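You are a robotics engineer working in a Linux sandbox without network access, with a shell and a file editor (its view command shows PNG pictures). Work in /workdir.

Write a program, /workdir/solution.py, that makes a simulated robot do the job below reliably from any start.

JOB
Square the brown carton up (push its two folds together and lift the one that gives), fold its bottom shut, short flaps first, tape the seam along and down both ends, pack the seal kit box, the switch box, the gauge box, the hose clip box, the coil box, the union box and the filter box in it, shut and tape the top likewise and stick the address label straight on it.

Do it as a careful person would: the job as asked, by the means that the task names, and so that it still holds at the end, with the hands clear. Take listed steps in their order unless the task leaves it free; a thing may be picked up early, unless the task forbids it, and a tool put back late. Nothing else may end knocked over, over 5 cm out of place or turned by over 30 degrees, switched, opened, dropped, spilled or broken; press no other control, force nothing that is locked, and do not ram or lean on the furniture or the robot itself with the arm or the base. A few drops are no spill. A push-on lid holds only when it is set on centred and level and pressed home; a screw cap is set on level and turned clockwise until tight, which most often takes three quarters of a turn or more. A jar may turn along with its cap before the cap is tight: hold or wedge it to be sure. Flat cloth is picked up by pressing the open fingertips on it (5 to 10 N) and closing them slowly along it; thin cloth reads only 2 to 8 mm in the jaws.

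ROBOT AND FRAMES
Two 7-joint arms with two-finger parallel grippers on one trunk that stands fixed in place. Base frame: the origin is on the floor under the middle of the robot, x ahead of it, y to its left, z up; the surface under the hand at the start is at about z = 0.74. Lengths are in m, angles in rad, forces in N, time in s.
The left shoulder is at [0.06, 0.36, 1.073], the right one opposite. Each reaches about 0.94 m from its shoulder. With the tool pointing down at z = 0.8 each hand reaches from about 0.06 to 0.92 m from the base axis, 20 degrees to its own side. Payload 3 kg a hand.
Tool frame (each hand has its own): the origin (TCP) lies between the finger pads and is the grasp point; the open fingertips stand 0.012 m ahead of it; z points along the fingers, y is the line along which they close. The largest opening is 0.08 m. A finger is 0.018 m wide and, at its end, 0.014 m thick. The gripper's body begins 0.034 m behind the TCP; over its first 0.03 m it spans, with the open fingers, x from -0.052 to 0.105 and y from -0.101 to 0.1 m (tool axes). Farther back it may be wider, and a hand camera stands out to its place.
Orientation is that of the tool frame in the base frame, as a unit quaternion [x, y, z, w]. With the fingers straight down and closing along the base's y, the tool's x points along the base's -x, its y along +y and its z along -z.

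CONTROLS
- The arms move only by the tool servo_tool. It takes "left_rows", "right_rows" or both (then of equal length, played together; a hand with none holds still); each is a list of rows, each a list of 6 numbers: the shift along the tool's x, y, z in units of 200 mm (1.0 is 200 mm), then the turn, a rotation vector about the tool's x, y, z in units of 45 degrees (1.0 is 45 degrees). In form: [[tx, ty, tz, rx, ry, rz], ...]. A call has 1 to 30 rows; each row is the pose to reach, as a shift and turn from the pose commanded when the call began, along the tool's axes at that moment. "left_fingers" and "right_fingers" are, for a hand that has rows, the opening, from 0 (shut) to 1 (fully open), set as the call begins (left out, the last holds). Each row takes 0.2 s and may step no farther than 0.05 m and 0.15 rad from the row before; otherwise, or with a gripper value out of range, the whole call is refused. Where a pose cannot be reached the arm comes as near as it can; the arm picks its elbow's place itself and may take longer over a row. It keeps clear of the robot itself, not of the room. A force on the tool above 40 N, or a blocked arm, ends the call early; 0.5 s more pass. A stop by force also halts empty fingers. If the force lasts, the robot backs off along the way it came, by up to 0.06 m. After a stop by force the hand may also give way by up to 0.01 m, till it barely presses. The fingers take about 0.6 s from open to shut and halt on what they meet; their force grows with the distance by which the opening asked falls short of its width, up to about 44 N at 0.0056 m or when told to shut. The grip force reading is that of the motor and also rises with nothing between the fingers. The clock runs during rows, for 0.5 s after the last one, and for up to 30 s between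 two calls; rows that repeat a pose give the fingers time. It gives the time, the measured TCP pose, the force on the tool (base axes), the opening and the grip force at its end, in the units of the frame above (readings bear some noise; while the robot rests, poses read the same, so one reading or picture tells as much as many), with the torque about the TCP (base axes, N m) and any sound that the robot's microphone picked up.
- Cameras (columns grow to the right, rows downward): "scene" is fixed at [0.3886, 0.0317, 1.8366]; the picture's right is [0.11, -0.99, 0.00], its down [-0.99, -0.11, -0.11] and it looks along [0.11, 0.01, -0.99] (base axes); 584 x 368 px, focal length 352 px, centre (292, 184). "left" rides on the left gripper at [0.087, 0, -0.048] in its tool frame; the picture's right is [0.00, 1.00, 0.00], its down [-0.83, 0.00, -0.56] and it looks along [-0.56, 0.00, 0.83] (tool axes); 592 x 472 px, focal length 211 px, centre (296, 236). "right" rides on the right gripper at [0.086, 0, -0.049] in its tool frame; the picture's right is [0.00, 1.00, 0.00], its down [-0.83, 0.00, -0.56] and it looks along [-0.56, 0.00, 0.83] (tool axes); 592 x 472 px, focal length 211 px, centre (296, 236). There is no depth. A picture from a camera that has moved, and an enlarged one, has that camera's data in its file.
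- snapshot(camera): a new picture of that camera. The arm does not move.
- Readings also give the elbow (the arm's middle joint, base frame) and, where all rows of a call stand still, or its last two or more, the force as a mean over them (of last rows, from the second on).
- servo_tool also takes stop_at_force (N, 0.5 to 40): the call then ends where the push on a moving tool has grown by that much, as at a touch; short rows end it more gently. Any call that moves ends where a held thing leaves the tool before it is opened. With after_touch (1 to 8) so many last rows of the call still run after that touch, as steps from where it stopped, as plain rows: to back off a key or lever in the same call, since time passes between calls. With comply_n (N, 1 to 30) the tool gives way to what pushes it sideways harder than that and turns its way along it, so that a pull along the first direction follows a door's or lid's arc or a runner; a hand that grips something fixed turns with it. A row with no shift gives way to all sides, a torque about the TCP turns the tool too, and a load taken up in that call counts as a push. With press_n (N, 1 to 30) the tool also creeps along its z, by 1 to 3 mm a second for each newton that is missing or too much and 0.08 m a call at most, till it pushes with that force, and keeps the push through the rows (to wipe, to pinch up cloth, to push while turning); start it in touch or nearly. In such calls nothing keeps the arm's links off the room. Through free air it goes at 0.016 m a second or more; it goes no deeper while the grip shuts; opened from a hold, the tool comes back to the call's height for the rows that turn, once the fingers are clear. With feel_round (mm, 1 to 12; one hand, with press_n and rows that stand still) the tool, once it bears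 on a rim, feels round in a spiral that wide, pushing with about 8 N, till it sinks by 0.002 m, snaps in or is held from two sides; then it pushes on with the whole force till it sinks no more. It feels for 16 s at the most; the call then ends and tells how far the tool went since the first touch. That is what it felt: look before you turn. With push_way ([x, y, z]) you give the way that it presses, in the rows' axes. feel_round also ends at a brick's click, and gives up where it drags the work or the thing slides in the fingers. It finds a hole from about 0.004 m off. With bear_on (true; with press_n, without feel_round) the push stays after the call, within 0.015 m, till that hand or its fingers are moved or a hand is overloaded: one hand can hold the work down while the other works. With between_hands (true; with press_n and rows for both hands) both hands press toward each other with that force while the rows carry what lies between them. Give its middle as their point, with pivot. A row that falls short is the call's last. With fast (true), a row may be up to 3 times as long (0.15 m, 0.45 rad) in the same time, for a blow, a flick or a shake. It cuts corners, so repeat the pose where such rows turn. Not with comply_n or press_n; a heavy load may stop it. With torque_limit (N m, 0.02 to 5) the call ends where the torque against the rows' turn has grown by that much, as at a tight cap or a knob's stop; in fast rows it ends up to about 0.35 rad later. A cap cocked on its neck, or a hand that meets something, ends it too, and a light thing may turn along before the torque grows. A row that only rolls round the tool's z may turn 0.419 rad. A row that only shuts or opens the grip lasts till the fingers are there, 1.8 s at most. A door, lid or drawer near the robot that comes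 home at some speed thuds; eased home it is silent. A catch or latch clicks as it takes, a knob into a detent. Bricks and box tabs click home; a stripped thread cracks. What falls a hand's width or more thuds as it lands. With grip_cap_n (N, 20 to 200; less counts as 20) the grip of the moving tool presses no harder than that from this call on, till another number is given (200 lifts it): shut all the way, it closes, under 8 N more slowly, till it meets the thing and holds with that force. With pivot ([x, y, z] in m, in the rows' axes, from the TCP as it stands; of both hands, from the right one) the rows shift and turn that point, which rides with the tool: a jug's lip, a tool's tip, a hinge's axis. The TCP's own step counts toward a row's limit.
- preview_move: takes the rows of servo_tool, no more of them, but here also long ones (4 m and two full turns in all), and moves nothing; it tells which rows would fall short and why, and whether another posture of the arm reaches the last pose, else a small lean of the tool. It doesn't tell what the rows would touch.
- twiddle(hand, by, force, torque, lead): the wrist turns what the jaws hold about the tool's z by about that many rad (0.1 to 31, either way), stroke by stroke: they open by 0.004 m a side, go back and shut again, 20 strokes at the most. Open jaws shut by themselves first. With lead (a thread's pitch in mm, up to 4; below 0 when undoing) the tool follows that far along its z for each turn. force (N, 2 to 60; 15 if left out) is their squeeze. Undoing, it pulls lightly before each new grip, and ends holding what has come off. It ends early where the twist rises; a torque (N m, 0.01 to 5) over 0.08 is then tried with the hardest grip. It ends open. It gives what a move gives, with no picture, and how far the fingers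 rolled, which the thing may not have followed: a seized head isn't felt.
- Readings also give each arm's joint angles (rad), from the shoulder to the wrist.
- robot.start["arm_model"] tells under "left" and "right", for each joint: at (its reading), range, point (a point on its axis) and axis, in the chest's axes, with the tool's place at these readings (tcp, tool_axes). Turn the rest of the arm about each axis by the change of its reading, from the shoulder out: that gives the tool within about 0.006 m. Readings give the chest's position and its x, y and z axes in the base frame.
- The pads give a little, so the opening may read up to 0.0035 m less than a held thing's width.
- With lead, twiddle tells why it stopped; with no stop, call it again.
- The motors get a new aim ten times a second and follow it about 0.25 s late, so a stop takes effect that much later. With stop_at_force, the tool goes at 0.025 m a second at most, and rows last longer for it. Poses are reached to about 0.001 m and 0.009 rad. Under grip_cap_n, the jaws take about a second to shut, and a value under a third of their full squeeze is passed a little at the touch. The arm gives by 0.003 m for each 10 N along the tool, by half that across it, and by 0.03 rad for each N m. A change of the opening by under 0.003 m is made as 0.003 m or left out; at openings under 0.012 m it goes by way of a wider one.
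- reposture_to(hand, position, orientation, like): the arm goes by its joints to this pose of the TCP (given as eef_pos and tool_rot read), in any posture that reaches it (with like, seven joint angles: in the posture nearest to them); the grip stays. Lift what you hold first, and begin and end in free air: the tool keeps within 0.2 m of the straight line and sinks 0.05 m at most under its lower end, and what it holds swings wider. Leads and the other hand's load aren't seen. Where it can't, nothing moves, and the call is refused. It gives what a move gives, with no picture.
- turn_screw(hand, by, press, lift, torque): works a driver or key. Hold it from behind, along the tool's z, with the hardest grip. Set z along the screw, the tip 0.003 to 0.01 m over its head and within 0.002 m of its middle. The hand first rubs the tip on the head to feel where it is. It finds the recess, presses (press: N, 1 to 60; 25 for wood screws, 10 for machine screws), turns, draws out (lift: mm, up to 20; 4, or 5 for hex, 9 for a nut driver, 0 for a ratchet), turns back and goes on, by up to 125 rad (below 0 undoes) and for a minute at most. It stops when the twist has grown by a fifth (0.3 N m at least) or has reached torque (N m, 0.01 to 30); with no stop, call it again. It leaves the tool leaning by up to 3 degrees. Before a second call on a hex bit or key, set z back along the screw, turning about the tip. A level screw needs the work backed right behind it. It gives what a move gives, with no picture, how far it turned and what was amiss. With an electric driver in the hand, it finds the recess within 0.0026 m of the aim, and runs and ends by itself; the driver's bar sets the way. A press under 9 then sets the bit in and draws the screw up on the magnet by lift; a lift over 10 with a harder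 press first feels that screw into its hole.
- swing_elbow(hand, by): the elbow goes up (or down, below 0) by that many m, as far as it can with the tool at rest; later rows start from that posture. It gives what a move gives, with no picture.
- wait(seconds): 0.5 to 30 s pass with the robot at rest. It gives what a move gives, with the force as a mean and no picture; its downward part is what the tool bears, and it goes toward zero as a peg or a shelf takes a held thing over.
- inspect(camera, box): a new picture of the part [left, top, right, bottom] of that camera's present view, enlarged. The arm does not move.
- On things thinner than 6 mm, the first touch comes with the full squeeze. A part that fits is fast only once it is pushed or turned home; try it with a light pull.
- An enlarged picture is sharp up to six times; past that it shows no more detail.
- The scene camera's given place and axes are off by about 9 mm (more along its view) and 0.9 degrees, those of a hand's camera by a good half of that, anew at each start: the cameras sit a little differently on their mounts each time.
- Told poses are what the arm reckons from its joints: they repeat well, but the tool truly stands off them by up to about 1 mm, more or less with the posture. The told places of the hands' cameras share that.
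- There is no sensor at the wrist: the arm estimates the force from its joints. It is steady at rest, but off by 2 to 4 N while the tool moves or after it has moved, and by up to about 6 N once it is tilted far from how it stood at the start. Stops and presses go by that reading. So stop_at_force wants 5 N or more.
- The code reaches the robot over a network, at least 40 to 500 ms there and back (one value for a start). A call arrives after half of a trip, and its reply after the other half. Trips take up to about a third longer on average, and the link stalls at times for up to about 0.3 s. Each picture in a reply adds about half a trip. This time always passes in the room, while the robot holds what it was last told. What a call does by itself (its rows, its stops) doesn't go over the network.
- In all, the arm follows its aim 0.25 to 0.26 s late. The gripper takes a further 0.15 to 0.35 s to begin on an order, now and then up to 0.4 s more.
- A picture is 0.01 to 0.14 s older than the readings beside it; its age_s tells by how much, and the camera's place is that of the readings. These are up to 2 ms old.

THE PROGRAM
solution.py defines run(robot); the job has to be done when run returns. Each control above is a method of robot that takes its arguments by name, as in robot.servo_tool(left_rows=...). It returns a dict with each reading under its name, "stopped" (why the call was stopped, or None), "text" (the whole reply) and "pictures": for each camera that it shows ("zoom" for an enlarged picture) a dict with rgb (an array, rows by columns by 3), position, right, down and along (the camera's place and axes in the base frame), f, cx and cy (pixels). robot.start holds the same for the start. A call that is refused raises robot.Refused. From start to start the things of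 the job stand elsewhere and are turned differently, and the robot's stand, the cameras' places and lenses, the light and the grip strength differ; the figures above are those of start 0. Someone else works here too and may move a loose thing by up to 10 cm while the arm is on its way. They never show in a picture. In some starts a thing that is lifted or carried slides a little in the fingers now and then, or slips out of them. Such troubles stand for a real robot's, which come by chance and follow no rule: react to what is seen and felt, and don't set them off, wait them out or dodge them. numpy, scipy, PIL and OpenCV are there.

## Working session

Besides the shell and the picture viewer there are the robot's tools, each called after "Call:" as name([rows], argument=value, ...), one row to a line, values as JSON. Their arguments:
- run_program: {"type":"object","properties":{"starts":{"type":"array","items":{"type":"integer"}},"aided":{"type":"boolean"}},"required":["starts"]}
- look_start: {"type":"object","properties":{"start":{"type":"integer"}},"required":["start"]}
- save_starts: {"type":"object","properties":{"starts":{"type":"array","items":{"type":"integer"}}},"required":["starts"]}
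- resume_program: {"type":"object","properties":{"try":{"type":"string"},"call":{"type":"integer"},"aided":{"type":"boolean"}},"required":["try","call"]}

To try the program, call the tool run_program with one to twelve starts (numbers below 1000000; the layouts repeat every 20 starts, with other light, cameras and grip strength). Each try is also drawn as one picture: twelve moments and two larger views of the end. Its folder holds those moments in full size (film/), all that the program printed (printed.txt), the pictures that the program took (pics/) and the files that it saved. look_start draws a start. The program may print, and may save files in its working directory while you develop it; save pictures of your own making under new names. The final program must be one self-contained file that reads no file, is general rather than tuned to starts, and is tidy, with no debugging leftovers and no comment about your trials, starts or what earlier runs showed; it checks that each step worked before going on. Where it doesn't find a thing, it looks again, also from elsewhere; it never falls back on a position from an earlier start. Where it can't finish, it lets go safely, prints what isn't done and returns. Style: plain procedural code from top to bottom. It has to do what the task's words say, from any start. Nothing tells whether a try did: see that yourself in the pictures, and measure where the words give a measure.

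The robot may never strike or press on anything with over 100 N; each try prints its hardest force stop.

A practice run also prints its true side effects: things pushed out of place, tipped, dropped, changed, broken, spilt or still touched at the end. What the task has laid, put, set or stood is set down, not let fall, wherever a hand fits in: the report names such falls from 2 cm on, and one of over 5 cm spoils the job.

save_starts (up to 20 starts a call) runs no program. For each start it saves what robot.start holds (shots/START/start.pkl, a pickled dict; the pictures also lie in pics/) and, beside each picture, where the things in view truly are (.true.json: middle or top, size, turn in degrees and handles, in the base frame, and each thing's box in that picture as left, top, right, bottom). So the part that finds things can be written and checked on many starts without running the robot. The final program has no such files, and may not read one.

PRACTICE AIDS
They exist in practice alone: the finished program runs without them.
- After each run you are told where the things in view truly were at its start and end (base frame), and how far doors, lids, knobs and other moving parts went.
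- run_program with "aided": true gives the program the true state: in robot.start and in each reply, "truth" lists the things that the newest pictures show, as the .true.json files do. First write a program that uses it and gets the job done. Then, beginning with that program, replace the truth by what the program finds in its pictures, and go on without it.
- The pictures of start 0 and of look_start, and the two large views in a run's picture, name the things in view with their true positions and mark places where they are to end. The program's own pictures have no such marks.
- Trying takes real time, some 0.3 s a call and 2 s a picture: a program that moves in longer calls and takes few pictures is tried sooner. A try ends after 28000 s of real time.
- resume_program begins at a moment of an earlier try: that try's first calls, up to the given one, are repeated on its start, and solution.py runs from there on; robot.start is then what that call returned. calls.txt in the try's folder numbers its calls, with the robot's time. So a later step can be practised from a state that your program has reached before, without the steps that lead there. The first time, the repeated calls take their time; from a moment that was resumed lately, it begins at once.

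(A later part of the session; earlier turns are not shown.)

```bash
cd /workdir; cat dev/steps.py dev/loc.py
```

```text
Z=A([0,0,1.])
def square(c,yaw,goal):
    """c front wall centre, goal = (x,y) of the squared sleeve's front wall centre"""
    RX = frame([0,0,-1],[1,0,0])
    def place(a,P):
        k=np.clip((a-15)/55,0,1)
        Q=rot(Z,(yaw+90)*(1-k)); o=A([c[0],c[1],0])*(1-k)+A([goal[0],goal[1],0])*k
        return o+Q@P[0],Q@P[1]
    # local: origin front wall centre; left fold y=+0.12; right fold y=-0.12-0.17cos(a)
    def right(a, pre, tilt=0):
        R = rot([1,0,0],-tilt)@DOWN
        q = A([0, -0.12-0.17*cos(a)+pre*0.00043-0.0035*sin(a), 0.7495+0.17*(sin(a)-sin(2))])
        return place(a,(q-R@A([0,0.0125,0.0055]), R))
    def left(a, pre):
        p = A([0,0.129-pre*0.00043,0.7526+0.001*min(1,max(0,(a-10)/10))])
        if a>48:
            s=0.066
            q=lambda a:A([0,-s*cos(a)+0.0035*sin(a),s*sin(a)+0.0035*cos(a)])
            p=p+q(a)-q(48)
        return place(a,(p,RX))
    up=lambda P,h:(P[0]+[0,0,h],P[1])
    move({'left':up(left(2,-8),0.07),'right':up(right(2,-8),0.07)},{'left':0,'right':0})
    move({'left':up(left(2,-8),0.008),'right':up(right(2,-8),0.008)},step=0.02)
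    move({'left':left(2,-8),'right':right(2,-8)},step=0.002)
    move({'left':left(2,25),'right':right(2,25)},step=0.003); cs('sq')
    pre=lambda a:np.interp(a,[2,10,20,40],[25,25,8,3])
    for a0,a1 in [(2,10),(10,20),(20,45),(45,65),(65,86)]:
        aa=np.linspace(a0,a1,7)[1:]
        play({'left':[left(a,pre(a)) for a in aa],'right':[right(a,pre(a)) for a in aa]}); cs(a1)
    move({'right':right(86,3,20)},turn=0.08)
    def body(a,tilt,down):
        R=rot([1,0,0],-tilt)@DOWN
        return place(a,(A([0, -0.12-0.17*cos(86)+0.0895+0.17*(cos(86)-cos(a)), 0.747+0.17*sin(a)-down])-R@A([0,0.095,-0.034]),R))
    move({'right':body(86,28,0.013)},step=0.003,turn=0.04); cs('press')
    go('left', S['cmd']['left'][0]+[0,0.04,0.06]);go('left', S['cmd']['left'][0]+[0,0.17,0.2]); cs('left away')
    tl=lambda a:np.interp(a,[100,125],[28,35]); dn=lambda a:np.interp(a,[100,140],[0.013,0.005])
    for a0,a1 in [(86,115),(115,133)]:
        play({'right':[body(a,tl(a),dn(a)) for a in np.linspace(a0,a1,9)[1:]]}); cs(a1)
    note(S['robot'].wait(seconds=20))
    play({'right':[body(a,35,0.003) for a in np.linspace(133,88.5,25)[1:]]}); cs('back')
    go('right', S['cmd']['right'][0]+[0,0,0.02],step=0.005)
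    go('right', S['cmd']['right'][0]+[0,-0.08,0.1]); cs('free')
def clamp(C,a,half):
    Q=rot([0,1,0],a)
    return {'left':(C+[0,half+0.012,0],Q@fx([0,-1,0],[0,0,1])),'right':(C-[0,half+0.012,0],Q@fx([0,1,0],[0,0,1]))}
def stand(c,goal):
    C=A([c[0],c[1]-0.003,0.873])
    for h,P in clamp(C+[0,0,0.15],-20,0.2).items(): jump(h,*P)
    move(clamp(C,-20,0.15),{'left':0.05,'right':0.05}); cs('pre')
    move(clamp(C,-20,0.130),step=0.01)
    move(clamp(C,-20,0.1205),step=0.002); cs('squeeze')
    G=A([goal[0]+0.045,goal[1],0])
    move(clamp(C+[0,0,0.04],-20,0.1205),step=0.01); cs('lift')
    move(clamp(G+Z*0.98,-20,0.1205),step=0.02)
    move(clamp(G+Z*0.96,70,0.1205),turn=0.1); cs('turned')
    move(clamp(G+Z*0.888,70,0.1205),step=0.02); cs('low')
    move(clamp(G+Z*0.875,70,0.1205),step=0.002); cs('down')
    move(clamp(G+Z*0.875,70,0.15),step=0.005); cs('free')
    move(clamp(G+Z*1.05,70,0.2))
def shortpose(C,zh,sg,b,s,gap=0.0,tau=45,off=0.028):
    d=A([0,-sg*sin(b),cos(b)]); n=A([0,sg*cos(b),sin(b)])
    R=fx([0,-sg*sin(tau),-cos(tau)],[-1,0,0])
    h=0.012*abs(n@R[:,2])+0.0115*abs(n@R[:,1])
    return A([C[0]+off,C[1]+sg*0.12,zh])+s*d+(0.0035+h+gap)*n,R
def shorts(C,zh,bs,gap=0.0):
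    s=lambda b:np.interp(b,[45,90,135],[0.06,0.05,0.04])
    return play({h:[shortpose(C,zh,sg,b,s(b),gap) for b in bs] for h,sg in(('left',1),('right',-1))})
def longpose(C,zh,sg,b,s,gap=0.0,off=0.0):
    d=A([-sg*sin(b),0,cos(b)]); n=A([sg*cos(b),0,sin(b)])
    tau=45 if sg>0 else 25
    R=frame([-sg*sin(tau),0,-cos(tau)],[0,1,0])
    h=0.011*abs(n@R[:,2])+0.008*abs(n@R[:,0])
    return A([C[0]+sg*0.0853,C[1]+off,zh])+s*d+(0.0035+h+gap)*n,R
def longs(C,zh,bs,gap=0.0):
    s=lambda b:np.interp(b,[45,90],[0.068,0.05])
    return play({h:[longpose(C,zh,sg,b,s(b),gap,0.02*sg) for b in bs] for h,sg in(('left',1),('right',-1))})
def spin(C,ztip):
    def P(a,dz=0):
        Q=rot(Z,a); return A([C[0],C[1],ztip-0.012+dz])+Q@A([-0.087,0,0]),Q@frame([0,0,-1],[1,0,0])
    go('right',*P(0,0.06),w=0.04); go('right',*P(0),step=0.02); go('right',w=0); go('right')
    cs('pinched')
    play({'right':[P(a) for a in np.linspace(0,90,19)[1:]]}); cs('spun')
    go('right',w=0.04); go('right',*P(90,0.06)); cs('free')
def sidepose(C,half,zh,sg,b,s,gap=0.0,tau=45,off=0.0):
    d=A([0,-sg*sin(b),cos(b)]); n=A([0,sg*cos(b),sin(b)])
    R=fx([0,-sg*sin(tau),-cos(tau)],[-1,0,0])
    h=0.012*abs(n@R[:,2])+0.0115*abs(n@R[:,1])
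    return A([C[0]+off,C[1]+sg*half,zh])+s*d+(0.0035+h+gap)*n,R
def longs(C,zh,bs,gap=0.0):
    s=lambda b:np.interp(b,[45,90],[0.062,0.05])
    return play({h:[sidepose(C,0.0853,zh,sg,b,s(b),gap) for b in bs] for h,sg in(('left',1),('right',-1))})
L=lambda a,b,n:np.linspace(a,b,n+1)[1:]
def cpose():
    T=truth()
    for a,b in (('front wall','back wall'),('left wall','right wall'),('front bottom flap','back bottom flap')):
        if 'brown carton '+a in T and 'brown carton '+b in T: return (A(T['brown carton '+a]['centre'])+A(T['brown carton '+b]['centre']))/2
    return A(T['brown carton inside']['top'])
def holdpose(C,zh,dz,e=0.0,tau=35):
    return A([C[0],C[1]+e,zh+0.0136+dz]),fx([0,-sin(tau),-cos(tau)],[0,-1,0])
def close_long(C,zh):
    p,R=holdpose(C,zh,0.13,-0.02); jump('left',p,R); go('left',w=0.08)
    go('left',*holdpose(C,zh,0.045,-0.015),step=0.015); cs('A mid')
    go('left',*holdpose(C,zh,-0.004,0),step=0.005); cs('A down'); snap('left','f0')
    off=0.07
    s=lambda b:np.interp(b,[45,90],[0.062,0.05])
    B=lambda b,gap=0,dz=0:sidepose(C,0.0853,zh+dz,-1,b,s(b),gap,off=off)
    go('right',*B(0,0.05,0.06),w=0); go('right',*B(0,0.03)); go('right',*B(0,0.008))
    for a,b in[(-4,20),(20,45),(45,70),(70,91)]:
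        r=play({'right':[B(x) for x in L(a,b,6)]}); cs(b)
        if r['stopped']: return
    snap('left','f1'); snap('scene','f2')
def drag(C,D,ztip,h='left'):
    P=lambda c,dz=0:(A([c[0],c[1]+0.087,ztip-0.012+dz]),DOWN)
    jump(h,*P(C,0.08)); go(h,w=0.04); go(h,*P(C),step=0.02); go(h,w=0); go(h)
    go(h,*P(D),step=0.01); go(h,w=0.04); go(h,*P(D,0.08)); cs('dragged')
def fold_longs(C,zh):
    move({h:sidepose(C,0.0853,zh+0.1,sg,0,0.062,0.06) for h,sg in(('left',1),('right',-1))},{'left':0,'right':0})
    longs(C,zh,[0],0.03); longs(C,zh,[0],0.008)
    for a,b in[(-4,20),(20,45),(45,70),(70,92)]:
        r=longs(C,zh,L(a,b,6)); cs(b)
        if r['stopped']: return
    note(S['robot'].wait(seconds=15)); cs('held')
    longs(C,zh,L(92,30,12)); cs('back')
    move({h:sidepose(C,0.0853,zh+0.1,sg,0,0.062,0.06) for h,sg in(('left',1),('right',-1))}); cs('free')
def pick_gun(H,yaw):
    u=A([cos(yaw),sin(yaw),0]); R=rot(Z,yaw)@DOWN
    G=A(H)+0.055*u+[0,0,-0.002]
    go('right',G+[0,0,0.3],R,0.045); go('right',G+[0,0,0.02]); go('right',G,step=0.004)
    go('right',G,w=0); go('right',G); hb('right','shut')
    go('right',G+[0,0,0.05],step=0.01); go('right',G+[0,0,0.36]); hb('right','up')
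def gs(tag):
    r=S['r']; T=truth(); c=T.get('brown carton inside')
    s=' '.join(''.join(w[0] for w in n.split()[2:]) + '=%.0f' % t['now'] for n, t in sorted(T.items()) if 'now' in t and 'bottom' in n or 'back wall' in n)
    print(tag,'t=%.0f'%r['t'],'STOP' if r['stopped'] else '','L',r['left_ft_force'],'R',r['right_ft_force'],r['right_wrist_torque'],c and (c['top'],c['yaw']),s,[v for k, v in r.items() if 'sound' in k] or '',[n for n in T if 'tape' in n and 'gun' not in n] or '')
def sidehold(C,zt,dx,dz,tau=22):
    return A([C[0]+dx,C[1]+0.074,zt+0.0135+dz]),fx([0,-sin(tau),-cos(tau)],[0,1,0])
def tour(C,z,tag,views=((1,0.6),(-1,0.6))):
    for k,(sg,w) in enumerate(views):
        P=A([C[0]+sg*0.12,C[1],z])
        p,R=look_pose(P,[-sg*w,-0.6,-0.6],0.22,[1,0,0]); 
        go('left',[S['cmd']['left'][0][0],C[1]+0.15,1.1]); jump('left',p,R)
        pic=snap('left'); zoom_at('left',pic,P,110,'%s%d'%(tag,k))
def tour(C,z,tag):
    h='left'
    go(h,[0.55,C[1]+0.2,1.12])
    P=A([C[0]+0.12,C[1],z]); jump(h,A([C[0]+0.13,C[1],z+0.09]),rot(Z,170)@DOWN if 0 else rot(Z,-170)@DOWN)
    pic=snap(h); zoom_at(h,pic,P,110,tag+'0')
    go(h,[0.55,C[1]+0.1,1.15])
    P=A([C[0]-0.12,C[1],z]); jump(h,A([C[0]-0.17,C[1],z+0.09]),DOWN)
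    pic=snap(h); zoom_at(h,pic,P,110,tag+'1')
    go(h,[C[0],C[1],z+0.2]); pic=snap(h,tag+'2')
def peek(h,cam,P,name,half=110):
    best=None; al=unit(A(P)-cam); d=np.linalg.norm(A(P)-cam); q0=S['r'][h+'_joint angles']
    y0=unit(np.cross(al,Z+[0.01,0,0]))
    for roll in range(0,360,30):
        p,R=look_pose(P,al,d,rot(al,roll)@y0)
        if p[2]<cam[2]-0.07: continue
        for qq in (q0,[0.3,0.3,0,2,0,1.2,-0.8]):
            q,e=ik(h,p,R,qq,it=40)
            sc=min(margin(h,q),0.4)-R[2,2]*0.3
            if e<0.002 and (best is None or sc>best[0]): best=(sc,p,R,q)
    if best is None: print('no peek',cam); return
    try: repost(h,*best[1:])
    except Exception as e: print('refused',cam); return
    pic=snap(h); zoom_at(h,pic,P,half,name)
def tour(C,z,tag):
    h='left'; C=A([C[0],C[1],z])
    go(h,[0.55,C[1]+0.2,1.12]); peek(h,C+[0.2,0.14,0.12],C+[0.12,0,0],tag+'0',80)
    go(h,[0.55,C[1]+0.2,1.15]); peek(h,C+[-0.26,0.05,0.12],C+[-0.12,0,0],tag+'1')
    go(h,[0.5,C[1]+0.1,1.15]); peek(h,C+[-0.05,0.05,0.25],C,tag+'2',140)
def put_gun(H,yaw):
    u=A([cos(yaw),sin(yaw),0]); R=rot(Z,yaw)@DOWN
    G=A(H)+0.055*u+[0,0,-0.002]
    go('right',G+[0,0,0.36],R); go('right',G+[0,0,0.04]); hb('right','low')
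    go('right',G-[0,0,0.003],step=0.004,stop_at_force=8); hb('right','down')
    go('right',w=0.045); go('right',G+[0,0,0.3]); tprint('gun')
K={}
def setc(C,yaw): K['C']=A([C[0],C[1],0.]); K['yaw']=yaw
def W(p,R):
    Q=rot(Z,K['yaw']); return K['C']+Q@A(p,float),Q@R
def measure():
    snap('scene'); T=truth(); t=T['brown carton inside']
    w={n[13:]:A(v['centre']) for n,v in T.items() if n.endswith('wall')}; w['front wall']=A(T['brown carton']['centre']) if 'brown carton' in T else None
    y=t['yaw']; y=K['yaw']+(y-K['yaw']+90)%180-90
    rack=[v['now'] for n,v in T.items() if n.endswith('back wall')]+[180-v['now'] for n,v in T.items() if n.endswith('left wall') or n.endswith('right wall')]
    c=A(t['top']); a=t['yaw']
    if rack:
        d=0.0853*sin(rack[0]-90)
        print('   rack',rack[0])
    setc(c,y); print('   carton',K['C'],K['yaw'],t['top'][2],{k:v is not None and np.round(rot(Z,-y)@(v-K['C']),4).tolist() for k,v in w.items()})
def turn_to(h,sg,ztip,D,yaw):
    """pinch the long flap on side sg"""
    R=fx([0,0,-1],[-1,0,0])
    P=lambda dz=0:W([0,sg*0.087,ztip-0.012+dz],R)
    jump(h,*P(0.08)); go(h,w=0.04); go(h,*P(),step=0.02); go(h,w=0); go(h)
    C0,y0=K['C'],K['yaw']; path=[]
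    n=int(abs(yaw-y0)/5)+int(np.linalg.norm(A(D)-C0[:2])/0.015)+1
    for k in L(0,1,n):
        setc(C0[:2]*(1-k)+A(D)*k,y0*(1-k)+yaw*k); path.append(P())
    play({h:path}); go(h,w=0.04); go(h,*P(0.08)); cs('turned')
def lflap(zh,sg,b,s,gap=0.0,dz=0.0,tau=45,off=0.0):
    return W(*sidepose([0,0],0.0853,zh+dz,sg,b,s,gap,tau,off))
BOTH=(('left',1),('right',-1))
def fold_longs(zh):
    s=lambda b:np.interp(b,[45,90],[0.062,0.05])
    F=lambda bs,gap=0.0:play({h:[lflap(zh,sg,b,s(b),gap) for b in bs] for h,sg in BOTH})
    move({h:lflap(zh,sg,0,0.062,0.06,0.1) for h,sg in BOTH},{'left':0,'right':0})
    F([0],0.03); F([0],0.008)
    for a,b in[(-4,20),(20,45),(45,70),(70,92)]:
        r=F(L(a,b,6)); cs(b)
        if r['stopped']: return
    note(S['robot'].wait(seconds=10)); cs('held')
    F(L(92,30,8)); cs('back')
    move({h:lflap(zh,sg,0,0.062,0.06,0.1) for h,sg in BOTH}); cs('free')
def tape(zt,look=False):
    r=0.0115; E=0.1235+r
    G=lambda x,z,th:W(*gunpose([x,0,z],[-1,0,0],th))
    hold=lambda dz:W([-0.07,0,zt+0.012+dz],DOWN)
    jump('left',*hold(0.1)); go('left',w=0.08); go('left',*hold(0.04)); go('left',*hold(-0.008),step=0.005); gs('hold')
    go('right',*G(E+0.03,zt+0.05,100)); go('right',*G(E+0.015,zt-0.055,105),step=0.02); gs('pre')
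    go('right',*G(E-0.008,zt-0.055,105),step=0.004); gs('press')
    go('right',*G(E-0.008,zt-0.008,105),step=0.006); gs('up')
    go('right',*G(E-0.004,zt+r+0.006,100),step=0.004); gs('up3')
    go('right',*G(0.114,zt+r+0.004,90),step=0.004); gs('over')
    go('right',*G(0.114,zt+r,85),step=0.002); gs('down')
    go('right',*G(0.03,zt+r,80),step=0.008); gs('top')
    go('left',*hold(0.04),step=0.01)
    sh=lambda dz:W(*sidehold([0,0],zt,0.02,dz))
    go('left',*W([-0.07,0.13,zt+0.08],DOWN)); jump('left',*W(*sidehold([0,0.06],zt,0.02,0.06))); go('left',*sh(0.02),w=0.06); go('left',*sh(-0.009),step=0.003); gs('side')
    go('right',*G(-0.04,zt+r,70),step=0.008); gs('top3')
    go('right',*G(-0.116,zt+r-0.001,45),step=0.008,turn=0.05); gs('top4')
    go('right',*G(-E-0.014,zt+r+0.002,30),step=0.005); gs('beyond')
    go('right',*G(-E-0.014,zt-0.014,12),step=0.005); gs('below')
    x=-E+0.001
    go('right',*G(x,zt-0.014,12),step=0.003); gs('in')
    go('right',*G(x,zt-0.04,12),step=0.005); gs('dn1')
    go('right',*G(x,zt-0.075,12),step=0.005); gs('dn2')
    for th in (24,36,44,52):
        go('right',*G(x-0.003*(th-12)/40,zt-0.075,th),turn=0.05); gs(th)
    go('right',*G(-E-0.03,zt-0.075,50),step=0.005); gs('off')
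    go('right',*G(-E-0.04,zt+0.05,70),step=0.02); gs('off')
    go('left',*sh(0.06),step=0.01); gs('free')
def measure():
    T={}
    for cam in ('scene','left','right'):
        snap(cam); T.update(truth())
        w={n[13:]:A(v['centre']) for n,v in T.items() if n.endswith('wall')}
        if 'brown carton' in T: w['front wall']=A(T['brown carton']['centre'])
        pairs=[(w[a]+w[b])/2 for a,b in(('front wall','back wall'),('left wall','right wall')) if a in w and b in w]
        if pairs and ('brown carton' in T or 'brown carton inside' in T): break
    y=(T.get('brown carton inside') or T['brown carton'])['yaw']; y=K['yaw']+(y-K['yaw']+90)%180-90
    c=np.mean(pairs,0); setc(c,y); print('   carton',np.round(c,4),y,{k:np.round(rot(Z,-y)@(v-K['C']),4).tolist() for k,v in w.items()})
def clampw(P,yaw,a,half,beta=10):
    Q=rot(Z,yaw)@rot([0,1,0],a); out={}
    for h,sg in BOTH:
        R0=fx([0,-sg*cos(beta),-sin(beta)],[0,0,1])
        out[h]=(A(P)+Q@(A([0,sg*half,0])-R0@A([0.006,0,0.012])),Q@R0)
    return out
def both(ps): return play({h:[p[h] for p in ps] for h in('left','right')})
def flip(G):
    tight=0.0888-0.005
    P=W([0.03,0,0.876],DOWN)[0]; y=K['yaw']
    for h,Q in clampw(P+[0,0,0.17],y,45,0.16).items(): jump(h,*Q)
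    move(clampw(P,y,45,0.12),{'left':0.07,'right':0.07}); cs('pre')
    move(clampw(P,y,45,0.096),step=0.01); move(clampw(P,y,45,tight),step=0.002); cs('squeeze')
    move(clampw(P+[0,0,0.03],y,45,tight),step=0.01); cs('lift')
    P1=A([G[0]-0.04,G[1],0.8935]); P0=P+[0,0,0.03]
    both([clampw(P0+(P1+[0,0,0.075]-P0)*k,y*(1-k),45,tight) for k in L(0,1,8)])
    both([clampw(P1+[0,0,0.075],0,a,tight) for a in L(45,-45,15)]); cs('turned')
    move(clampw(P1+[0,0,0.012],0,-45,tight),step=0.02); move(clampw(P1,0,-45,tight),step=0.002); cs('down')
    move(clampw(P1,0,-45,0.12),step=0.005); cs('free'); snap('scene'); tprint('wall')
    P2=P1+[0.037,0,0.015]
    both([clampw(P2+[0,0,0.02],0,a,0.12) for a in L(-45,85,16)]); move(clampw(P2,0,85,0.12))
    move(clampw(P2,0,85,0.096),step=0.01); move(clampw(P2,0,85,tight),step=0.002); cs('squeeze')
    move(clampw(P2+[0,0,0.045],0,85,tight),step=0.01); cs('lift')
    P3=A([G[0]-0.045,G[1],0.831]); P0=P2+[0,0,0.045]
    both([clampw(P0+(P3+[0,0,0.125]-P0)*k,0,85-90*k,tight) for k in L(0,1,15)]); cs('turned')
    move(clampw(P3+[0,0,0.012],0,-5,tight),step=0.02); move(clampw(P3,0,-5,tight),step=0.002); cs('down')
    move(clampw(P3,0,-5,0.12),step=0.005); cs('free')
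    move(clampw(P3+[0,0,0.2],0,-5,0.17)); setc(G,0)

def qnow(h): return A(S['r'][h+'_joint angles'],float)
def best(h,p,R):
    out=[]
    for q0 in (qnow(h),[0.3,0.3,0,2,0,1.2,-2.5],[0.3,0.3,0,2,0,1.2,-0.8],[0.3,0.3,0,2,0,1.2,1.0]):
        q,e=ik(h,A(p),R,q0,it=40)
        if e<0.002: out.append(q)
    if not out: return None
    return max(out,key=lambda q:min(margin(h,q),0.3)-0.02*np.abs(q-qnow(h)).sum())
def travel(h,p,R,w=None):
    p0,R0=S['cmd'][h]; q0=qnow(h); q1=best(h,p,R); p=A(p,float)
    if q1 is None: print('NO IK',h,p); return go(h,p,R,w)
    n=int(max(np.linalg.norm(p-p0)/0.04,np.abs(q1-q0).max()/0.13))+1
    e0=Rot.from_matrix(fk(h,q0)[1].T@R0).as_rotvec(); e1=Rot.from_matrix(fk(h,q1)[1].T@R).as_rotvec()
    return play({h:[(p0+(p-p0)*k,fk(h,q0+(q1-q0)*k)[1]@Rot.from_rotvec(e0*(1-k)+e1*k).as_matrix()) for k in L(0,1,n)]},None if w is None else {h:w})
BOXES=[('seal kit box',.090,.052,.024,1,1,.035,.0665),('switch box',.072,.042,.028,1,-1,.035,.0665),('gauge box',.055,.055,.036,-1,1,.042,.063),
 ('hose clip box',.060,.048,.030,-1,-1,.035,.0665),('coil box',.052,.046,.040,1,-1,.033,.031),('union box',.058,.040,.026,-1,0,.036,0),('filter box',.042,.042,.038,1,0,.034,0)]
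def bs(tag,name):
    r=S['r']; T=truth(); t=T.get(name); c=T.get('brown carton') 
    print(tag,'t=%.0f'%r['t'],(r['stopped'] or '')[:70],r['left_ft_force'],'w',r['left_gripper_width'],t and (np.round(rot(Z,-K['yaw'])@(A(t['centre'])-K['C']),3).tolist(),t['yaw'],t['tilt']),c and (c['centre'],c['yaw']))
def pack(box,pos,yaw):
    name,l,w,ht,lane,end,c,far=box; h='left'
    pos=A([pos[0],pos[1],0.74+ht-0.002])
    cands=[]
    for a in (yaw,yaw+180):
        R=fx([0,0,-1],[cos(a),sin(a),0]); p=pos+R[:,0]*(c-0.0265); q=best(h,p,R)
        if q is not None: cands.append((R[0,0]-min(margin(h,q),0.3)*5,p,R))
    _,p,R=min(cands,key=lambda x:x[0])
    travel(h,[p[0],p[1],1.02],R,w+0.016); go(h,p+[0,0,0.03]); go(h,p,step=0.008); f0=S['r']['left_ft_force']
    go(h,w=0); go(h); bs('shut',name)
    go(h,p+[0,0,0.03],step=0.015); bs('lift',name); go(h,[p[0],p[1],1.0])
    def H(x,z,tilt): return W([x,lane*0.0265,z],rot([0,1,0],-tilt)@fx([0,0,-1],[0,-lane,0]))
    e=end or 1
    x0=0.013 if (not end and lane==1) else 0
    travel(h,*H(x0,1.0,0)); bs('over',name)
    zf=0.7435+ht-0.002
    go(h,*H(x0,0.95,0)); go(h,*H(x0,0.83,0),step=0.02); bs('in',name)
    if end:
        go(h,*H(e*0.012,0.82,e*10),step=0.01);  go(h,*H(e*0.023,zf+0.015,e*10),step=0.01); go(h,*H(e*0.023,zf+0.005,e*10),step=0.003); bs('low',name)
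        go(h,w=w+0.012); go(h); bs('open',name)
        go(h,*H(e*0.016,zf+0.03,e*10),step=0.01); go(h,*H(0,zf+0.032,0),w=0); go(h)
        go(h,*H(-e*0.022,zf+0.03,-e*10),step=0.01); go(h,*H(-e*0.022,zf+0.004,-e*10),step=0.006); bs('behind',name)
        xe=min(0.014,far-0.0125)
        go(h,*H(0,zf+0.002,0),step=0.005); go(h,*H(e*xe,min(zf,0.768),0),step=0.005); bs('push1',name)
        for ww in L(0,2*(far-xe-0.0125),4): go(h,w=ww)
        bs('push2',name)
        go(h,*H(0,0.83,0),step=0.02)
    else:
        go(h,*H(x0,zf+0.012,0),step=0.015); go(h,*H(x0,zf+0.001,0),step=0.003); bs('low',name)
        go(h,w=w+0.012); go(h); bs('open',name); go(h,*H(x0,0.83,0),step=0.02)
    go(h,*H(0,1.0,0)); bs('out',name)
BOXES=[('seal kit box',.090,.052,.024,1,1,.033,.062),('switch box',.042,.072,.028,1,-1,.030,.044),('gauge box',.055,.055,.036,-1,1,.040,.06),
 ('hose clip box',.048,.060,.030,-1,-1,.032,.055),('coil box',.052,.046,.040,1,0,.036,0),('union box',.058,.040,.026,-1,0,.036,0),('filter box',.042,.042,.038,1,0,.034,0)]
def pack(box,pos,yaw):
    name,l,w,ht,lane,end,c,far=box; h='left'
    if l<w: yaw+=90
    pos=A([pos[0],pos[1],0.74+ht])
    cands=[]
    for a in (yaw,yaw+180):
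        R=fx([0,0,-1],[cos(a),sin(a),0]); p=pos+R[:,0]*(c-0.0265); q=best(h,p,R)
        if q is not None: cands.append((R[0,0]-min(margin(h,q),0.3)*5,p,R))
    _,p,R=min(cands,key=lambda x:x[0])
    travel(h,[p[0],p[1],1.02],R,min(0.08,w+0.016)); go(h,p+[0,0,0.03]); go(h,p,step=0.008)
    go(h,w=0); bs('shut',name)
    go(h,p+[0,0,0.03],step=0.015); bs('lift',name); go(h,[p[0],p[1],1.0])
    def H(x,z): return W([x,lane*0.0265,z],fx([0,0,-1],[0,-lane,0]))
    travel(h,*H(0,1.0)); bs('over',name)
    zf=max(0.773,0.747+ht+0.001)
    go(h,*H(0,0.95)); go(h,*H(0,0.83),step=0.02); bs('in',name)
    x=end*0.013
    go(h,*H(x,zf+0.012),step=0.015); go(h,*H(x,zf),step=0.004); bs('low',name)
    go(h,w=min(0.08,w+0.01)); bs('open',name)
    if end:
        rear=0.013-w/2
        go(h,*H(x,zf+0.022),step=0.015); go(h,*H(-x,zf+0.022),w=0.012); go(h)
        top=0.7435+ht+0.012
        go(h,*H(-x,top+0.004),step=0.006);  go(h,*H(-x,top-0.001),step=0.002); bs('press',name)
        go(h,*H(x,top+0.001),step=0.004); bs('drag1',name)
        need=far-rear-0.026
        for k in L(0,1,3): go(h,*H(x,top+0.001+0.001*k),w=min(0.08,0.012+2*need*k)); bs('drag2',name)
    go(h,*H(x,0.81),step=0.02); go(h,*H(0,0.83)); go(h,*H(0,1.0)); bs('out',name)

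# name, l, w, h, lane, centre y, lean, support z, push
BOXES=[('seal kit box',.090,.052,.024,1,.032,25,.7435,0),('switch box',.072,.042,.028,1,.036,25,.771,1),('gauge box',.055,.055,.036,-1,.047,25,.7435,1),
 ('hose clip box',.060,.048,.030,-1,.037,0,.7435,0),('coil box',.052,.046,.040,1,.034,0,.7435,0),('union box',.058,.040,.026,1,.034,0,.7835,0),('filter box',.042,.042,.038,-1,.034,0,.7735,0)]
def where(name):
    for cam in ('left','scene'):
        snap(cam); t=truth().get(name)
        if t: return t
def pack(box,pos,yaw):
    name,l,w,ht,lane,c,lean,zs,push=box; h='left'
    pos=A([pos[0],pos[1],0.74+ht])
    cands=[]
    for a in (yaw,yaw+180):
        R=fx([0,0,-1],[cos(a),sin(a),0]); p=pos+R[:,0]*(c-0.0265); q=best(h,p,R)
        if q is not None: cands.append((R[0,0]-min(margin(h,q),0.3)*5,p,R))
    _,p,R=min(cands,key=lambda x:x[0])
    travel(h,[p[0],p[1],1.02],R,min(0.08,w+0.016)); go(h,p+[0,0,0.03]); go(h,p,step=0.008)
    go(h,w=0); bs('shut',name)
    r=go(h,p+[0,0,0.03],step=0.015); bs('lift',name)
    if r['stopped']: return False
    r=go(h,[p[0],p[1],1.0])
    if r['stopped']: return False
    def H(x,z,a=0): return W([x,lane*0.0265,z],rot([0,1,0],a)@fx([0,0,-1],[0,-lane,0]))
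    x=-0.031 if lean else 0
    r=travel(h,*H(x,1.0,lean)); bs('over',name)
    if r['stopped']: return False
    zf=max(0.773,zs+ht*cos(lean)+w/2*sin(lean)+0.002)
    go(h,*H(x,0.93,lean)); bs('in0',name); go(h,*H(x,zf+0.015,lean),step=0.02); bs('in',name)
    go(h,*H(x,zf,lean),step=0.004); bs('low',name)
    go(h,w=min(0.08,w+0.012)); bs('open',name)
    go(h,*H(x+0.02*sin(lean),zf+0.025,lean),step=0.01); bs('off',name)
    if push:
        z=zs+ht+0.025
        go(h,*H(0.003,z,0),w=0); go(h); go(h,*H(0.003,0.774),step=0.01); bs('behind',name)
        go(h,*H(-0.008,0.774),step=0.004); bs('push1',name)
        for ww in L(0,0.08,4): go(h,w=ww)
        bs('push2',name)
        go(h,*H(0,0.80),step=0.01); x=0; lean=0
    go(h,*H(x,1.0,lean)); bs('out',name)
    return True
def turn_to(h,sg,ztip,D,yaw):
    C0,y0=K['C'],K['yaw']; cands=[]
    for xs in (-1,1):
        R=fx([0,0,-1],[xs,0,0]); P=lambda dz=0:W([0,sg*0.087,ztip-0.012+dz],R)
        setc(C0,y0); q=best(h,*P())
        if q is None: continue
        setc(D,yaw); out=follow(h,q,[P()],20)[0]
        cands.append((min(out[2],margin(h,q))-100*out[1],xs))
    xs=max(cands)[1]; print(cands); setc(C0,y0)
    R=fx([0,0,-1],[xs,0,0]); P=lambda dz=0:W([0,sg*0.087,ztip-0.012+dz],R)
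    travel(h,*P(0.08),0.04); go(h,*P(),step=0.02); go(h,w=0); go(h)
    path=[]
    n=int(abs(yaw-y0)/5)+int(np.linalg.norm(A(D)-C0[:2])/0.015)+1
    for k in L(0,1,n):
        setc(C0[:2]*(1-k)+A(D)*k,y0*(1-k)+yaw*k); path.append(P())
    play({h:path}); go(h,w=0.04); go(h,*P(0.08)); cs('turned')
def shorts(zh,top,hold):
    s=lambda b:np.interp(b,[45,90,135],[0.06,0.05,0.04])
    def P(sg,b,gap=0,dz=0):
        p,R=shortpose([0,0],zh+dz,sg,b,s(b),gap); Q=rot(Z,-90); return W(Q@p,Q@R)
    F=lambda bs,gap=0,dz=0:play({h:[P(sg,b,gap,dz) for b in bs] for h,sg in BOTH})
    for h,sg in BOTH: travel(h,*P(sg,0,0.08,0.12),0)
    F([0],0.03); F([0],0.008)
    for a,b in[(-4,20),(20,45),(45,70),(70,92),(92,top)]:
        F(L(a,b,6)); cs(b)
    note(S['robot'].wait(seconds=hold)); cs('held')
    F(L(top,45,10)); cs('back'); F([45],0.03,0.1); F([0],0.08,0.14); cs('free')

def park(h):
    sg=1 if h=='left' else -1
    p=A([0.45,sg*0.42,1.12]); q,e=ik(h,p,DOWN,[0.3,0,0,2,0,1.2,0.3]); repost(h,p,DOWN,q)
```

```bash
cd /workdir; cat dev/p19.py; echo ------; cat dev/p20.py; echo ------; cat dev/p21.py; echo -----; cat dev/off.py dev/layouts.py dev/mont.py; ls runs | tail -20
```

```text
def cs(tag=''):
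    r=S['r']; T=truth(); c=T.get('brown carton')
    s=' '.join(''.join(w[0] for w in n.split()[2:]) + '=%.0f' % t['now'] for n, t in sorted(T.items()) if 'now' in t and 'top' in n)
    print(tag,'t=%.0f'%r['t'],'STOP' if r['stopped'] else '','L',r['left_ft_force'],'R',r['right_ft_force'],c and (c['centre'],c['yaw'],c['tilt']),s)
def top_longs(zh):
    tau=27
    Ah=lambda dz,back=0:W(A([0,-0.006,zh+0.0137+dz])+back*A([0,sin(tau),cos(tau)]),fx([0,-sin(tau),-cos(tau)],[0,-1,0]))
    def B(b,s,tb=80,gap=0,dz=0):
        d=A([0,sin(b),cos(b)]); n=A([0,-cos(b),sin(b)]); R=fx([0,sin(tb),-cos(tb)],[0,cos(tb),sin(tb)])
        h=0.012*abs(n@R[:,2])+0.008*abs(n@R[:,0])
        return W(A([0.05,-0.0853,zh+dz])+s*d+(0.0035+h+gap)*n,R)
    s=lambda b:np.interp(b,[0,20,40,60],[0.07,0.065,0.052,0.04])
    travel('left',*Ah(0.13),0.08); go('left',*Ah(0.045),step=0.015); cs('A mid'); go('left',*Ah(-0.004),step=0.005); cs('A down')
    jump('right',*B(0,0.07,80,0.08,0.1)); go('right',*B(0,0.07,80,0.05),w=0.08); snap('right','f0'); go('right',*B(0,0.07,80,0.008)); cs('B near')
    for a,b in[(-4,10),(10,20),(20,35),(35,50)]:
        r=play({'right':[B(x,s(x)) for x in L(a,b,4)]}); cs(b)
        if r['stopped']: return
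    snap('right','f1'); snap('left','f2')
    go('left',*Ah(0.01),step=0.005); cs('A up'); go('left',*Ah(0.03,0.02),step=0.01); go('left',*Ah(0.13,0.03)); cs('A out')
    play({'right':[B(x,np.interp(x,[50,70],[s(50),0.05]),np.interp(x,[50,85],[80,45])) for x in L(50,88,8)]}); cs('B 88')
    sl=lambda b:np.interp(b,[45,90],[0.062,0.05])
    travel('left',*lflap(zh,1,0,0.062,0.06,0.1),0); go('left',*lflap(zh,1,0,0.062,0.03)); go('left',*lflap(zh,1,0,0.062,0.008))
    for a,b in[(-4,20),(20,45),(45,70),(70,92)]:
        r=play({'left':[lflap(zh,1,x,sl(x)) for x in L(a,b,6)]}); cs(b)
        if r['stopped']: return
    note(S['robot'].wait(seconds=10)); cs('held')
    play({'left':[lflap(zh,1,x,sl(x)) for x in L(92,30,8)],'right':[B(x,0.05,45) for x in L(88,30,8)]}); cs('back')
    move({'left':lflap(zh,1,0,0.062,0.06,0.1),'right':B(0,0.05,45,0.06,0.1)}); cs('free')
def run(robot):
    begin(robot); load_arms(robot.start)
    setc((0.55,-0.119),90); park('right'); park('left')
    turn_to('left',1,0.928,(0.53,-0.14),30); measure()
    top_longs(0.8425); measure()
------
def cs(tag=''):
    r=S['r']; T=truth(); c=T.get('brown carton')
    s=' '.join(''.join(w[0] for w in n.split()[2:]) + '=%.0f' % t['now'] for n, t in sorted(T.items()) if 'now' in t and 'top' in n)
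    print(tag,'t=%.0f'%r['t'],'STOP' if r['stopped'] else '','L',r['left_ft_force'],'R',r['right_ft_force'],r['right_wrist_torque'],c and (c['centre'],c['yaw'],c['tilt']),s)
gs=cs
def FP(zh,sg,b,s,tb=50,gap=0,dz=0):
    d=A([0,-sg*sin(b),cos(b)]); n=A([0,sg*cos(b),sin(b)]); R=fx([0,-sg*sin(tb),-cos(tb)],[0,-sg*cos(tb),sin(tb)])
    h=0.012*abs(n@R[:,2])+0.008*abs(n@R[:,0])
    return W(A([-0.05*sg,sg*0.0853,zh+dz])+s*d+(0.0035+h+gap)*n,R)
def tape(zt):
    r=0.0115; E=0.1235+r
    G=lambda x,z,th:W(*gunpose([x,0,z],[-1,0,0],th))
    hold=lambda dz:W([-0.07,0,zt+0.012+dz],DOWN)
    jump('left',*hold(0.14)); go('left',w=0.08); go('left',*hold(0.04)); go('left',*hold(-0.008),step=0.005); gs('hold')
    go('right',*G(E+0.03,zt+0.08,100)); go('right',*G(E+0.015,zt-0.055,105),step=0.02); gs('pre')
    go('right',*G(E-0.008,zt-0.055,105),step=0.004); gs('press')
    go('right',*G(E-0.008,zt-0.008,105),step=0.006); gs('up')
    go('right',*G(E-0.004,zt+r+0.006,100),step=0.004); gs('up3')
    go('right',*G(0.114,zt+r+0.004,90),step=0.004); gs('over')
    go('right',*G(0.114,zt+r,85),step=0.002); gs('down')
    go('right',*G(0.03,zt+r,80),step=0.008); gs('top')
    go('left',*hold(0.04),step=0.01)
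    sh=lambda dz:W(*sidehold([0,0],zt,0.02,dz))
    go('left',*W([-0.07,0.13,zt+0.12],DOWN)); jump('left',*W(*sidehold([0,0.06],zt,0.02,0.1))); go('left',*sh(0.02),w=0.06); go('left',*sh(-0.009),step=0.003); gs('side')
    go('right',*G(-0.04,zt+r,70),step=0.008); gs('top3')
    go('right',*G(-0.116,zt+r-0.001,45),step=0.008,turn=0.05); gs('top4')
    go('right',*G(-E-0.014,zt+r+0.002,30),step=0.005); gs('beyond')
    go('right',*G(-E-0.014,zt-0.014,12),step=0.005); gs('below')
    x=-E+0.001
    go('right',*G(x,zt-0.014,12),step=0.003); gs('in')
    go('right',*G(x,zt-0.04,12),step=0.005); gs('dn1')
    go('right',*G(x,zt-0.072,24),step=0.005); gs('dn2')
    for th in (36,44,52):
        go('right',*G(x-0.003*(th-12)/40,zt-0.072,th),turn=0.05); gs(th)
    go('right',*G(-E-0.03,zt-0.072,50),step=0.005); gs('off')
    go('right',*G(-E-0.04,zt+0.05,70),step=0.02); gs('off')
    go('left',*sh(0.06),step=0.01); gs('free')
def run(robot):
    begin(robot); load_arms(robot.start)
    setc((0.524,-0.1375),31); zh=0.8425
    s=lambda b:np.interp(b,[45,90],[0.065,0.05])
    go('right',*FP(zh,-1,89,0.05,50))
    LF=lambda b,gap=0,dz=0:lflap(zh,1,b,s(b),gap,dz,off=-0.03)
    go('left',S['cmd']['left'][0]+[-0.03,0.1,0.05]); jump('left',*LF(0,0.06,0.12)); go('left',*LF(0,0.03),w=0); go('left',*LF(0,0.008))
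    for a,b in[(-4,20),(20,45),(45,70),(70,92)]:
        r=play({'left':[LF(x) for x in L(a,b,6)]}); cs(b)
        if r['stopped']: return
    note(S['robot'].wait(seconds=10)); cs('held')
    play({'left':[LF(x) for x in L(90,30,8)],'right':[FP(zh,-1,x,s(x)) for x in L(90,30,8)]}); cs('back')
    move({'left':LF(0,0.05,0.12),'right':FP(zh,-1,0,0.065,50,0.05,0.12)}); cs('free')
    park('left'); park('right'); measure()
    pick_gun([0.487,-0.578,0.769],5)
    tape(0.846)
    go('left',S['cmd']['left'][0]+[0,0.15,0.15]); park('left')
    go('right',S['cmd']['right'][0]+[0.15,-0.15,0.08])
    put_gun([0.487,-0.578,0.769],5)
    peek('right',W([-0.26,-0.05,0.98],DOWN)[0],W([-0.12,0,0.81],DOWN)[0],'a0',90)
    park('right')
    peek('left',W([0.22,0.1,0.98],DOWN)[0],W([0.12,0,0.81],DOWN)[0],'a1',90)
    park('left')
------
def run(robot):
    begin(robot); load_arms(robot.start)
    c=A([0.79,-0.30,0.815]); u=A([1.,0,0]); end=c-0.057*u; h='right'
    def P(tip,b):
        R=fx(u*cos(b)-Z*sin(b),np.cross(u,Z)); return A(tip)-0.012*R[:,2],R
    def arc(hinge,b,dz=0): return P(hinge+0.022*(-u*cos(b)+Z*sin(b))+Z*dz,b)
    def st(tag):
        hb(h,tag); print('    ',S['r'][h+'_joint angles']); pic=snap('left'); tprint('address'); zoom_at('left',pic,pose(h)[0]+0.04*u,100,'z_'+tag)
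    hinge=end+0.038*u
    repost(h,*arc(hinge-0.05*u,38,0.12),[0.1,0.6,0,2,0,-0.2,-0.8])
    peek('left',A([0.66,0.0,0.90]),A([0.66,-0.24,0.8]),'v0')
    go(h,*arc(hinge-0.04*u,38,0.01),w=0.06); go(h,*arc(hinge,38,-0.006),step=0.008); st('1at')
    go(h,*arc(hinge,38,0.001),w=0.03); go(h,w=0); go(h); st('2shut')
    go(h,*arc(hinge-0.01*u,38,0.03),step=0.005); go(h,*arc(hinge-0.03*u,38,0.10),step=0.015)
    H=A([0.53,-0.18,0.7545])
    go(h,*arc(H+0.02*u,38,0.10)); st('3over')
    play({h:[arc(H+u*(0.076-0.076*cos(a)),60-(a)*22/45,0.076*sin(a)+0.002) for a in L(45,20,6)]}); st('4touch')
    play({h:[arc(H+u*(0.076-0.076*cos(a)),60-(a)*22/45,0.076*sin(a)+0.002) for a in L(20,0,6)]}); st('5laid')
    go(h,w=0.03); go(h); st('6open')
    go(h,*arc(H-0.015*u,60,-0.004),step=0.004); st('7back')
    go(h,*arc(H-0.04*u,60,0.03),step=0.008); st('8away')
    go(h,*arc(H-0.04*u,60,0.1)); st('9away')
-----
exec(open('/workdir/dev/lib0.py').read()); exec(open('/workdir/dev/kinlib.py').read())
load_arms(pickle.load(open('/workdir/shots/6/start.pkl','rb')))
np.set_printoptions(precision=2,suppress=True,linewidth=170)
def rep(h,poses,all=False):
    for q0 in postures(h,*poses[0])[:3 if all else 1]:
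        print(h,'start',q0,round(margin(h,q0),2))
        for (q,e,m),(p,R) in zip(follow(h,q0,poses[1:]),poses[1:]): print('    ',A(p),q,'err',round(e,3),'m',round(m,2),'elbow',fk(h,q)[3][3],'wrist',fk(h,q)[3][4])
import json,glob,numpy as np,cv2
def things(k):
    T={}
    for f in glob.glob('shots/%d/pics/*.true.json'%k):
        for t in json.load(open(f))['things']: T[t['name']]=t
    return T
if __name__=='__main__':
  tiles=[]
  for k in range(20):
    T=things(k); im=np.full((300,440,3),255,np.uint8)
    P=lambda x,y:(int((0.6-y)*330),int((1.05-x)*330))
    def rect(c,s,yaw,col,fill=False):
        a=np.radians(yaw);u=np.array([np.cos(a),np.sin(a)]);v=np.array([-u[1],u[0]])
        pts=np.array([P(*(np.array(c[:2])+i*u*s[0]/2+j*v*s[1]/2)) for i,j in[(1,1),(1,-1),(-1,-1),(-1,1)]])
        cv2.fillPoly(im,[pts],col) if fill else cv2.polylines(im,[pts],True,col,1)
    for x in np.arange(0.2,1.05,0.1): cv2.line(im,P(x,0.6),P(x,-0.75),(225,225,225) if abs(x-.5)>.01 else (150,150,150))
    for y in np.arange(-0.7,0.61,0.1): cv2.line(im,P(0.1,y),P(1.05,y),(225,225,225) if abs(y)>.01 else (150,150,150))
    c=T.get('brown carton')
    if c:
        a=np.radians(c['yaw']);u=np.array([np.cos(a),np.sin(a)])
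        rect(np.array(c['centre'][:2])+0.085*u,[0.41,0.27],c['yaw'],(60,120,180))
    for n,t in T.items():
        if n.endswith('box'): rect(t['centre'],t['size'],t['yaw'],(0,140,0),True)
        if n in('address label','label feeder'): rect(t['centre'],t['size'],t['yaw'],(0,0,0))
        if 'gun' in n: rect(t['centre'],t['size'],t['yaw'],(200,0,0))
    cv2.putText(im,str(k),(5,20),0,0.7,(0,0,255),2); tiles.append(im)
    print(k,c and (c['centre'][:2],c['yaw']),[(n[:5],T[n]['centre'][:2],T[n]['yaw']) for n in ('address label','blue tape gun') if n in T],sum(n.endswith('box') for n in T),[n for n in T if not n.endswith('box') and 'carton' not in n and n not in('address label','blue tape gun','label feeder')])
  cv2.imwrite('/tmp/m.png',np.vstack([np.hstack(tiles[i:i+4]) for i in range(0,20,4)]))
import sys
from PIL import Image, ImageDraw
# usage: mont.py out cols [r] [sN] files...
out=sys.argv[1]; cols=int(sys.argv[2]); fs=sys.argv[3:]
rotate=False; sc=1.0
if fs[0]=='r': rotate=True; fs=fs[1:]
if fs[0].startswith('s') and fs[0][1:].replace('.','').isdigit(): sc=float(fs[0][1:]); fs=fs[1:]
ims=[Image.open(f).convert('RGB') for f in fs]
if rotate: ims=[i.rotate(180) for i in ims]
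if sc!=1: ims=[i.resize((int(i.width*sc),int(i.height*sc)),Image.LANCZOS) for i in ims]
w=max(i.width for i in ims); h=max(i.height for i in ims)
W=Image.new('RGB',(w*cols,h*((len(ims)+cols-1)//cols)))
for k,i in enumerate(ims):
    W.paste(i,((k%cols)*w,(k//cols)*h))
    d=ImageDraw.Draw(W); t='/'.join(fs[k].split('/')[-2:]).replace('.png','')
    d.rectangle([(k%cols)*w,(k//cols)*h,(k%cols)*w+6*len(t)+4,(k//cols)*h+12],fill='black'); d.text(((k%cols)*w+2,(k//cols)*h),t,fill='yellow')
W.save(out); print(W.size)
040_start15
041_start15
042_start15
043_start15
044_start15
045_start15
046_start15
047_start15
048_start15
049_start15
050_start15
051_start15
052_start15
053_start15
054_start15
055_start15
056_start15
057_start15
058_start6
059_start6
```

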